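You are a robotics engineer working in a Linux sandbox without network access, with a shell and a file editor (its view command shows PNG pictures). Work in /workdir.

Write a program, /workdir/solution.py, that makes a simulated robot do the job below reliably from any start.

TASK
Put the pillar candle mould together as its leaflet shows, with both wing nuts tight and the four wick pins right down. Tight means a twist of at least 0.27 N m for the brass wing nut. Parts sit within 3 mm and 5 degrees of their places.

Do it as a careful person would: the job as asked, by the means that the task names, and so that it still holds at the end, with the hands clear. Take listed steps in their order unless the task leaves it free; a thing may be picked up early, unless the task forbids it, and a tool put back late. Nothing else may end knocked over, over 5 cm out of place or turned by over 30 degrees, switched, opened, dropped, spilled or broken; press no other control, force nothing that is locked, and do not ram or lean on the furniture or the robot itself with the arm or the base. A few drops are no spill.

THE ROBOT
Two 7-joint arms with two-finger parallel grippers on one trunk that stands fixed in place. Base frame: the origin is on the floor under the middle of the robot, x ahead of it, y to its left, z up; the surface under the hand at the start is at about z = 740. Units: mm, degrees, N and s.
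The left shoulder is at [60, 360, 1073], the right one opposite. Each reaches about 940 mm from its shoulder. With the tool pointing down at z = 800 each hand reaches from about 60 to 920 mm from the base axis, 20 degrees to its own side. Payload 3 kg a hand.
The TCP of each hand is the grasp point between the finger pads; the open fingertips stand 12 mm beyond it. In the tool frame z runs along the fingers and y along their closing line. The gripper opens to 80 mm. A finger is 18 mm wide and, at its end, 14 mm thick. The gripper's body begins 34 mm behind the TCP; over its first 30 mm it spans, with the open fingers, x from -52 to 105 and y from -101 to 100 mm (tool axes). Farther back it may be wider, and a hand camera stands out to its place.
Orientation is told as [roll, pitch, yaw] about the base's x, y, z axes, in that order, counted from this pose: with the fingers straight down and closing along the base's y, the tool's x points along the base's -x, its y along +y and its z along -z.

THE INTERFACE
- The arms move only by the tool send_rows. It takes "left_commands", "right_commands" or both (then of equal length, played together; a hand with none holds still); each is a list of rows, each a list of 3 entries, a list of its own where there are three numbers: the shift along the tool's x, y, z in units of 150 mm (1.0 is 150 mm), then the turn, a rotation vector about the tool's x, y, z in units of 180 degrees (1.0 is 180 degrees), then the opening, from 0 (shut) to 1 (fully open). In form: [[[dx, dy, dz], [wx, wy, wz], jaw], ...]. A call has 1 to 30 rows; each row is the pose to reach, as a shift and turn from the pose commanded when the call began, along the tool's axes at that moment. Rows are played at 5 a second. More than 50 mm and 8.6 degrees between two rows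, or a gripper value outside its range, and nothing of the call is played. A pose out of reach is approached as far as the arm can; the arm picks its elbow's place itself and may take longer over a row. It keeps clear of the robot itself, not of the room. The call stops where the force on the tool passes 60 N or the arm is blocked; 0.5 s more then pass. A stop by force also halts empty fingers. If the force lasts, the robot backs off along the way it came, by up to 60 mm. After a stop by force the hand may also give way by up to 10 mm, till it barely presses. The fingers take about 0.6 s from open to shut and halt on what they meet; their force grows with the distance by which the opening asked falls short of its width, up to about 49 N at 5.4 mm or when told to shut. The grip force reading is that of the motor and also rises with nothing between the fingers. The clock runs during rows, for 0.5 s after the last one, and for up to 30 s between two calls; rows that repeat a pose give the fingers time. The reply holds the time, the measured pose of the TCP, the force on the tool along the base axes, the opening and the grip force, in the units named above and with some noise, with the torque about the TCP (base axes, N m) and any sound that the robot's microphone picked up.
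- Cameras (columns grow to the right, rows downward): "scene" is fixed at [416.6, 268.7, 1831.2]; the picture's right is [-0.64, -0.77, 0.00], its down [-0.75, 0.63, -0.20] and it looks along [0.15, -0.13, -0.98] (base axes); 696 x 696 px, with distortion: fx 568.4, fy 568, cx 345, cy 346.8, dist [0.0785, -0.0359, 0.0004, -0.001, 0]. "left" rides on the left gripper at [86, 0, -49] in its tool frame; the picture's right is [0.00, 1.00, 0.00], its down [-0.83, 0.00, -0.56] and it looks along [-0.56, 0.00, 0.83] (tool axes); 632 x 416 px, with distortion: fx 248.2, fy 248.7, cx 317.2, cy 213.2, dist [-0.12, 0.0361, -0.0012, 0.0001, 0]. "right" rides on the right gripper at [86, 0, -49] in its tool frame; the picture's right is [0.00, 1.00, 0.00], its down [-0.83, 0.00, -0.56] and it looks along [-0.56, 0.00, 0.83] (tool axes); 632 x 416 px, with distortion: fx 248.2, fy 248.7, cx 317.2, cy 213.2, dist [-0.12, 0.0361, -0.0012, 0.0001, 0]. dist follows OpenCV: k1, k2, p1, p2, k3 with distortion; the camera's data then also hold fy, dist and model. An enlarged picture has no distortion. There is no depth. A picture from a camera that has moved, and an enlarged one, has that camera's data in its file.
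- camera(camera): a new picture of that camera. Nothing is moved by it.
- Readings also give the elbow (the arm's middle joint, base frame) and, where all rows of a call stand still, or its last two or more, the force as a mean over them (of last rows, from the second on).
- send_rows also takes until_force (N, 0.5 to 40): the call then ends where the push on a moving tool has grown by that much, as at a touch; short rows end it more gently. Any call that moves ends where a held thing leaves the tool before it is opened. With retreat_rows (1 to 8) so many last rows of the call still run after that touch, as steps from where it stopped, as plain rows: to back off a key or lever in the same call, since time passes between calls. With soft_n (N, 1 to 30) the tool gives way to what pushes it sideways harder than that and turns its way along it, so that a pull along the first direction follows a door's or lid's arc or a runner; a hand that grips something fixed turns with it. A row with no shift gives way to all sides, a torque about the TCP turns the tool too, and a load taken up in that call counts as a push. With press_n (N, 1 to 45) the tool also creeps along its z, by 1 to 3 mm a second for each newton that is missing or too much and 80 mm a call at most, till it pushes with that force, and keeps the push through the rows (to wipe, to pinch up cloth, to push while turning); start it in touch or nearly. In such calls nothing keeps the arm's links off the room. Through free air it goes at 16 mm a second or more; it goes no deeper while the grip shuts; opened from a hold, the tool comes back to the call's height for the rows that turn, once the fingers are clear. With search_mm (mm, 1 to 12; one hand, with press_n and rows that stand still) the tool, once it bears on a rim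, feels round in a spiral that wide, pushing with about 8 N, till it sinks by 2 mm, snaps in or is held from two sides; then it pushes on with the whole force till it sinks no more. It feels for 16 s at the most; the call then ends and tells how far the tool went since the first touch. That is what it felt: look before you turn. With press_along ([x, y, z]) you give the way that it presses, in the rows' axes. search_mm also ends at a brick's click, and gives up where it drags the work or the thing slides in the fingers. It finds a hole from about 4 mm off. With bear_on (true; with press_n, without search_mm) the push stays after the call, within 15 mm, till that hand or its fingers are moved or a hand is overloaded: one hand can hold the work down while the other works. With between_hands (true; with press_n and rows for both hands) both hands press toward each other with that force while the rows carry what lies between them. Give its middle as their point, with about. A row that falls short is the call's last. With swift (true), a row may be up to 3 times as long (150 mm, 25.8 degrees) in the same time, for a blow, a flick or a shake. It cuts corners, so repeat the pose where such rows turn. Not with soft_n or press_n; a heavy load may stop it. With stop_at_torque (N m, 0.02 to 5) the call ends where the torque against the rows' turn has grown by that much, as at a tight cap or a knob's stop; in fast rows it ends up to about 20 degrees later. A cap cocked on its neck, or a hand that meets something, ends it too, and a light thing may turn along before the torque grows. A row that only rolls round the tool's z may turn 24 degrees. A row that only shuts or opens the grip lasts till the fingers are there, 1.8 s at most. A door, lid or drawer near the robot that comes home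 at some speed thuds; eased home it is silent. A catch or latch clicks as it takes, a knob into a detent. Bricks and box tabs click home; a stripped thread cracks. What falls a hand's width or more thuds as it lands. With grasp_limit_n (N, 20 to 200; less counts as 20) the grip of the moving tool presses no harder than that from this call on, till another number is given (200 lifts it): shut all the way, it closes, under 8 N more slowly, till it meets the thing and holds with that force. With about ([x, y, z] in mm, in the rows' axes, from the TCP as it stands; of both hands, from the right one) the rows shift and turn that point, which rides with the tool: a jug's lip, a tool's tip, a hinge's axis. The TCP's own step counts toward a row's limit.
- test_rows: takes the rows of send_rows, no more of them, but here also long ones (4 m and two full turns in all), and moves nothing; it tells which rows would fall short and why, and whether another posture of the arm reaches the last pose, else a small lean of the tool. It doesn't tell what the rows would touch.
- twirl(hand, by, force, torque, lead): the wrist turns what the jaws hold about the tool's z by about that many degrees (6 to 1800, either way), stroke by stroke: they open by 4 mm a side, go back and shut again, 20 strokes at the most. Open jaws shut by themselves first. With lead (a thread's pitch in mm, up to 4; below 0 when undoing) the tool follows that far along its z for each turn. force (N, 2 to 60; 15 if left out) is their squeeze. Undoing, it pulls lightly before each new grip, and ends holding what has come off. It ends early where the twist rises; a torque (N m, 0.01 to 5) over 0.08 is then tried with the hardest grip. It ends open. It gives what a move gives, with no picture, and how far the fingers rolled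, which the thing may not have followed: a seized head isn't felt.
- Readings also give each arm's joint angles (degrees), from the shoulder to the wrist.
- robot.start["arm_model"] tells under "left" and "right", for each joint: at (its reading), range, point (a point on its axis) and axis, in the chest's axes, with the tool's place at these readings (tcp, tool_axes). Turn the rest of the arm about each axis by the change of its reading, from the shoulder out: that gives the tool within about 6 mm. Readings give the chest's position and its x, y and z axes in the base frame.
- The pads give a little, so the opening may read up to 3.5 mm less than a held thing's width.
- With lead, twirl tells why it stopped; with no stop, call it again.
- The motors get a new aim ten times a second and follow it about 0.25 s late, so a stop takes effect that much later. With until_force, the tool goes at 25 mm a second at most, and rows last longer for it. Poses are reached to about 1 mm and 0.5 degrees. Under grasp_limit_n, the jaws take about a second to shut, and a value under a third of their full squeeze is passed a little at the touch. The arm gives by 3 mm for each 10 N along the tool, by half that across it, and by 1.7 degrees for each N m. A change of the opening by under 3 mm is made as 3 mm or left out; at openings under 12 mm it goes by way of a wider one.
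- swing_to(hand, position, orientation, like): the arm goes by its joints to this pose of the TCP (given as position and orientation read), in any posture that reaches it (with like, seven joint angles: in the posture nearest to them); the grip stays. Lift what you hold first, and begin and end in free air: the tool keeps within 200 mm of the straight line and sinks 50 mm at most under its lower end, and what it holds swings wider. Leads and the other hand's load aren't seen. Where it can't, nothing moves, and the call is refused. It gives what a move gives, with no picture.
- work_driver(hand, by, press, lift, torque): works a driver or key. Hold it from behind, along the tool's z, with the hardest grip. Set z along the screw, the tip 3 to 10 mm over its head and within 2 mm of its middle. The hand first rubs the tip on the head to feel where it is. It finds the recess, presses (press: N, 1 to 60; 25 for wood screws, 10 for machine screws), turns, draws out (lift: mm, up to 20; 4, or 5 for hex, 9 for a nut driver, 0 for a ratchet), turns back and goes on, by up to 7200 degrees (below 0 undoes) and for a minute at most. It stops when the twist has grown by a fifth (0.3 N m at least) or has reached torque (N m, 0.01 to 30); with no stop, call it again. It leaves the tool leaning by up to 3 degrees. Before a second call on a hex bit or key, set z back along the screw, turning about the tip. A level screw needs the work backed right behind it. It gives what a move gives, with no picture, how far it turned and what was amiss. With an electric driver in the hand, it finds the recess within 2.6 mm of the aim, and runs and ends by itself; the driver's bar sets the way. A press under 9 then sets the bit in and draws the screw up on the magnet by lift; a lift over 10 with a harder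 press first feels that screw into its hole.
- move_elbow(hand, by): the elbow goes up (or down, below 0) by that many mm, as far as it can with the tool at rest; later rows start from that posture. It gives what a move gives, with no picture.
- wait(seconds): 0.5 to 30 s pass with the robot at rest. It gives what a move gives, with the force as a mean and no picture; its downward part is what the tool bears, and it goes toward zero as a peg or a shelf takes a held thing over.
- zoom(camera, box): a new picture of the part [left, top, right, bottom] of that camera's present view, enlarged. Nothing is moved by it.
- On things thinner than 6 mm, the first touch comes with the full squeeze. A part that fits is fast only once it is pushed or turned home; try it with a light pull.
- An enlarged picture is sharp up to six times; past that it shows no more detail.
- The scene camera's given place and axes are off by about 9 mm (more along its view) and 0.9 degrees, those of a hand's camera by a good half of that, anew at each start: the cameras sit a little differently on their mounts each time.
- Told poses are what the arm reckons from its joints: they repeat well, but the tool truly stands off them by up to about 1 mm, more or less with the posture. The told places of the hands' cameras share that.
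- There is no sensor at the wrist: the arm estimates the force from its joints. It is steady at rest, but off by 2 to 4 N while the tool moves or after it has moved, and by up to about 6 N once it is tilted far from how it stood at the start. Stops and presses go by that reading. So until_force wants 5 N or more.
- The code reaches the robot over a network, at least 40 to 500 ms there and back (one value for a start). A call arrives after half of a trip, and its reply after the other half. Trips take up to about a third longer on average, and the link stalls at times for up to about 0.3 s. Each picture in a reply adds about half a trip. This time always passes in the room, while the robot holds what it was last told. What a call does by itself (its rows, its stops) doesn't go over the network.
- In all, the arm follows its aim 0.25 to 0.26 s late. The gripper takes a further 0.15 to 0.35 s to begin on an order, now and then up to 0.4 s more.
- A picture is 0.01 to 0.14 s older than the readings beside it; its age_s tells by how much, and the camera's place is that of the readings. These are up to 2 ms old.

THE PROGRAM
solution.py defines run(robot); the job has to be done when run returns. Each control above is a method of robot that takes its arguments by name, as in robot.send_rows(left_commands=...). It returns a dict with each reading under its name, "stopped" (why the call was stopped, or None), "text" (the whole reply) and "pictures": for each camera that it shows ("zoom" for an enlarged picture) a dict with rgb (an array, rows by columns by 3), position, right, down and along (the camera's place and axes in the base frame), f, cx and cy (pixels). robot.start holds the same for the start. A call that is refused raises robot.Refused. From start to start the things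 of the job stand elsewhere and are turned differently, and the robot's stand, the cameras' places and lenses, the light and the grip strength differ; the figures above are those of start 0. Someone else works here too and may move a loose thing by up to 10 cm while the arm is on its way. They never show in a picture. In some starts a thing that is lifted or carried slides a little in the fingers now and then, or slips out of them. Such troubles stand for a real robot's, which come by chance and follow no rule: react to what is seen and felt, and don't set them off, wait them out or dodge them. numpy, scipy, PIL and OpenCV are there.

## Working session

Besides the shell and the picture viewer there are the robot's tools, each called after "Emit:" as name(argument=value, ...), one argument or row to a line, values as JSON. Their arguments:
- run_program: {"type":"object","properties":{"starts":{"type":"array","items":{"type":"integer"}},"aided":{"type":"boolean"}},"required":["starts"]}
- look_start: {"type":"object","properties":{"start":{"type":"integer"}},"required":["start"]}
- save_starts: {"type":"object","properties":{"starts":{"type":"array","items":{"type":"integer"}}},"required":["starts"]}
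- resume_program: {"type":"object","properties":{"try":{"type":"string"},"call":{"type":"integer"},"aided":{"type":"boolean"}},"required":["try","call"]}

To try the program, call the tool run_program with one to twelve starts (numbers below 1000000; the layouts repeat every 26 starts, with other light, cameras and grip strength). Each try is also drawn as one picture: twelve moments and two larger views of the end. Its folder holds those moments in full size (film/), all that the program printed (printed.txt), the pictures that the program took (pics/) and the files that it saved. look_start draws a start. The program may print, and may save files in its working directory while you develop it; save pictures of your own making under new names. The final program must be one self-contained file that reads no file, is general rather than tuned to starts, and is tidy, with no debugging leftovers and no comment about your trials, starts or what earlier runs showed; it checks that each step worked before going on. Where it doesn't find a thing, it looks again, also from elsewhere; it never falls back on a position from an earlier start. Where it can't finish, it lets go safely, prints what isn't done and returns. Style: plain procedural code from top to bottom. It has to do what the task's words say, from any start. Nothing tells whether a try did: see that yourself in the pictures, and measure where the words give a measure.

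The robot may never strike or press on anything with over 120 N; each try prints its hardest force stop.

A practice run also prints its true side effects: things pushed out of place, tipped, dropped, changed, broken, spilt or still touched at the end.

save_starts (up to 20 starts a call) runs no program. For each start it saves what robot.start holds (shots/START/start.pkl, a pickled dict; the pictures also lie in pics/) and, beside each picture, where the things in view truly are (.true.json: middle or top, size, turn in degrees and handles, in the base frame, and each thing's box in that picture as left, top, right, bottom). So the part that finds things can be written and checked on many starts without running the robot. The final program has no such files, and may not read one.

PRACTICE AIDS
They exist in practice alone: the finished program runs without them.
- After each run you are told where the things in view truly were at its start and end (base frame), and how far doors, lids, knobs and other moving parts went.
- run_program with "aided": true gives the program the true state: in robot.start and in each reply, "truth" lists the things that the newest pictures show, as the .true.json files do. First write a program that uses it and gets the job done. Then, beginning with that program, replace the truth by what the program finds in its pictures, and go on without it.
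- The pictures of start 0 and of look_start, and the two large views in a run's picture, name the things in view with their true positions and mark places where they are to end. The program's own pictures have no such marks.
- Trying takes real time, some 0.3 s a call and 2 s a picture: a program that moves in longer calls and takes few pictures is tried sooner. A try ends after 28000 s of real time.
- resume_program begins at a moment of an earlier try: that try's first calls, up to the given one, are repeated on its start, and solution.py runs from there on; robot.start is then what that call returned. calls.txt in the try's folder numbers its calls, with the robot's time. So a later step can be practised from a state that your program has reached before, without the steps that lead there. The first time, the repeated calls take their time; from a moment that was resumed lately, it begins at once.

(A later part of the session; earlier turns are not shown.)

View /workdir/dev/m.png

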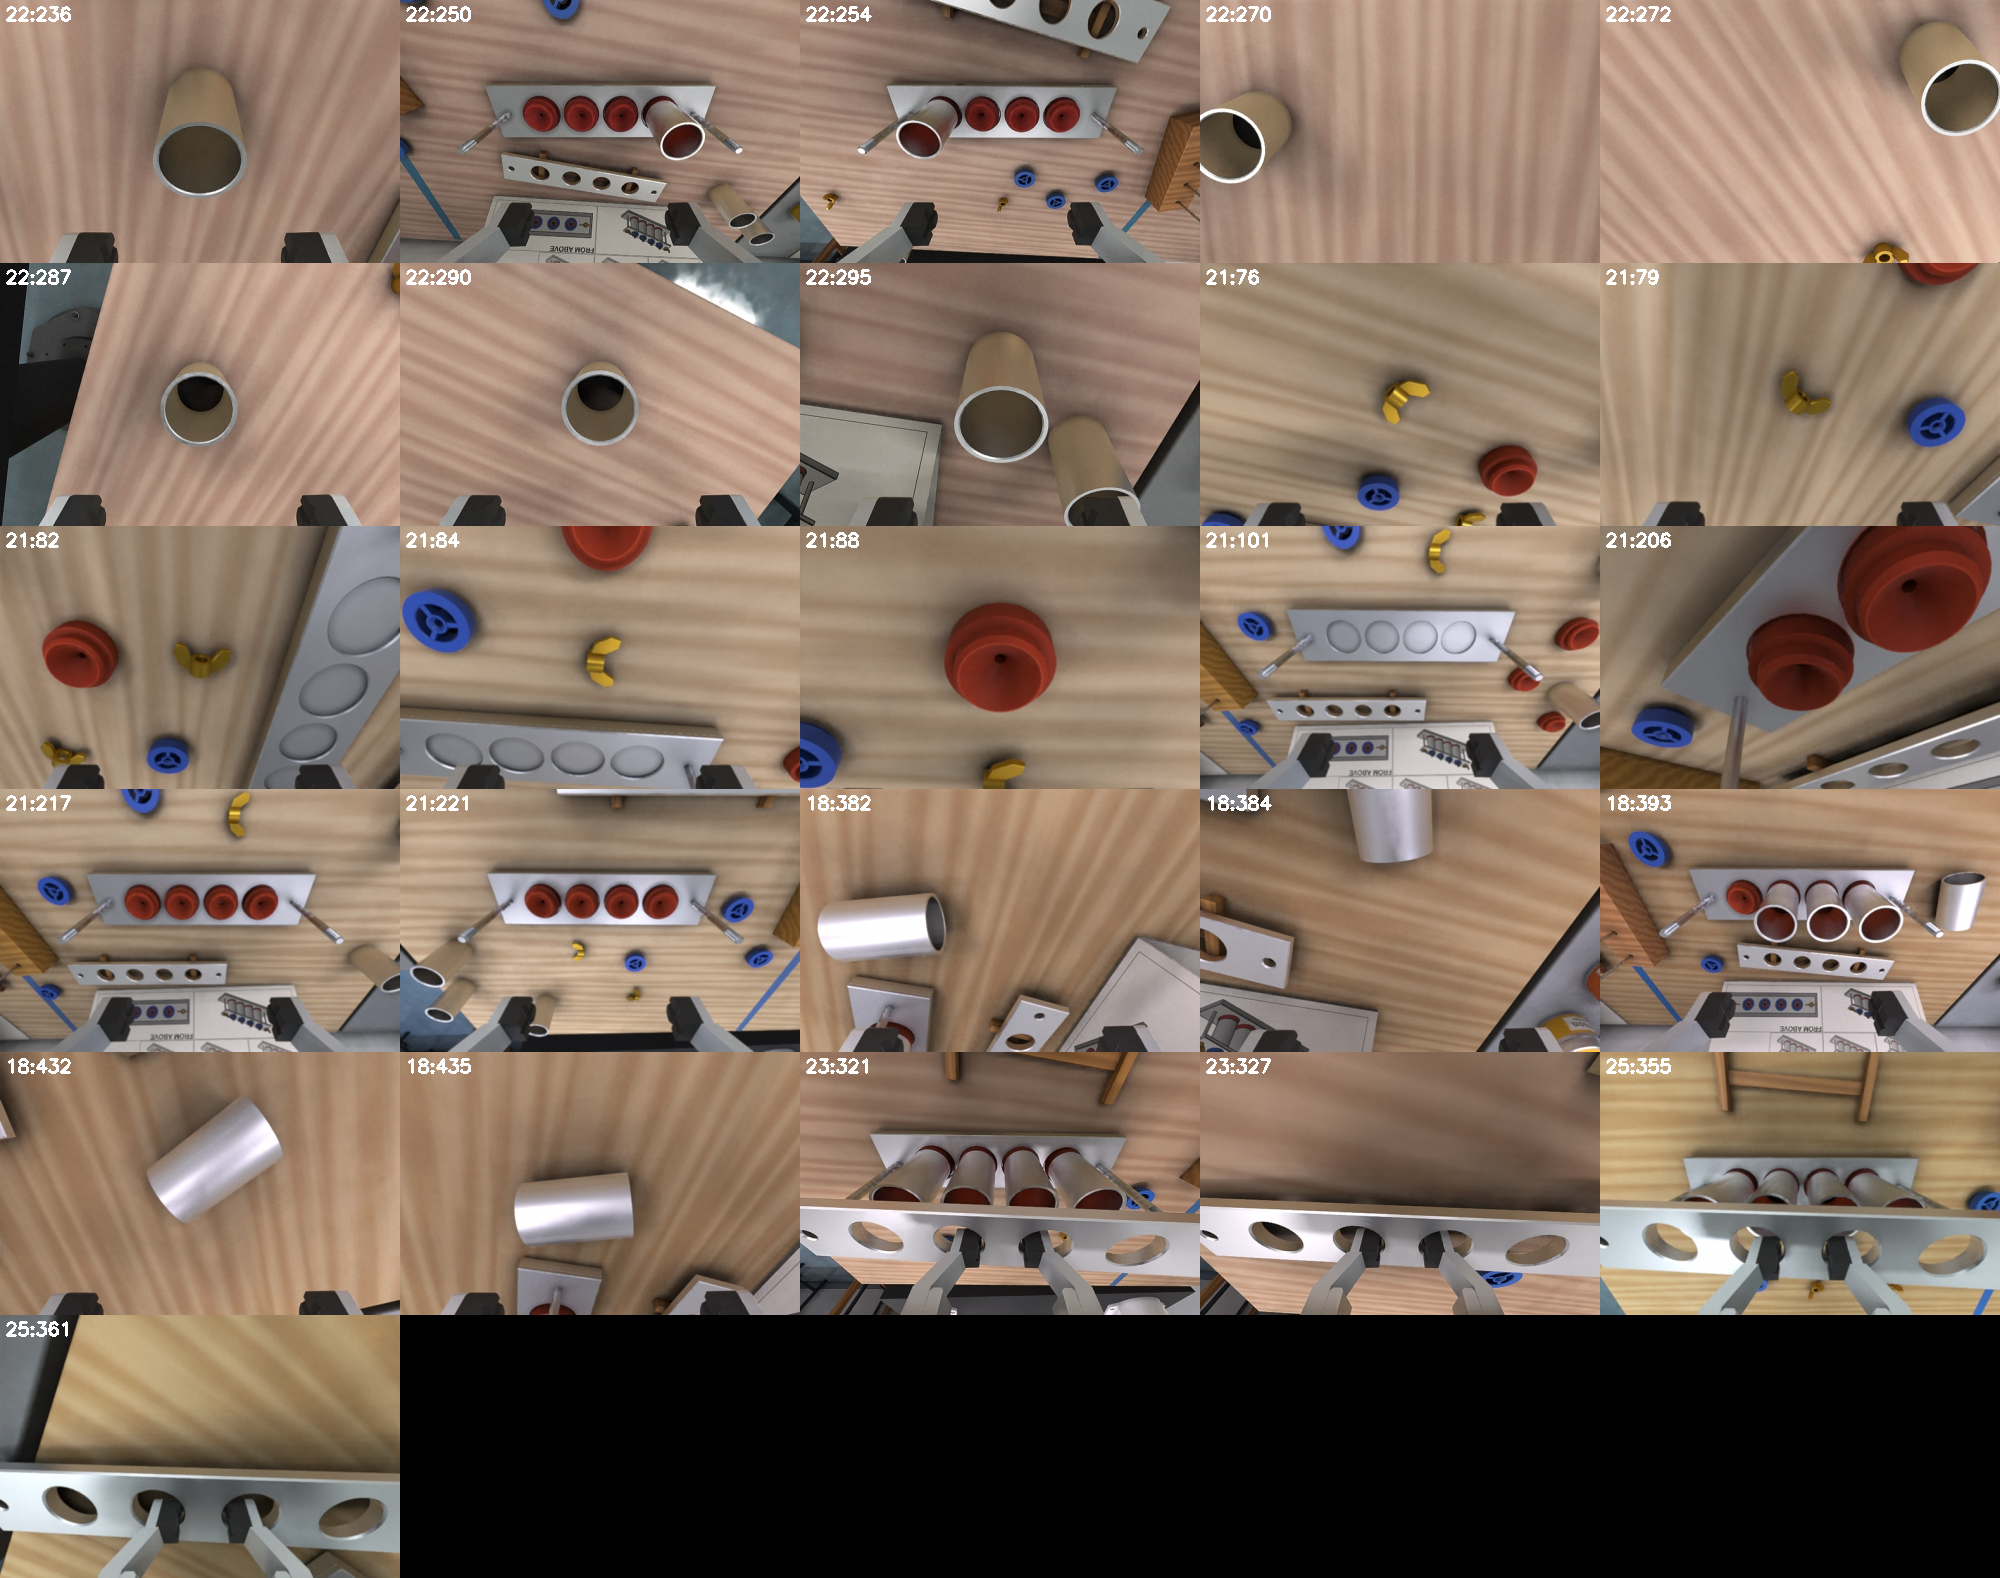

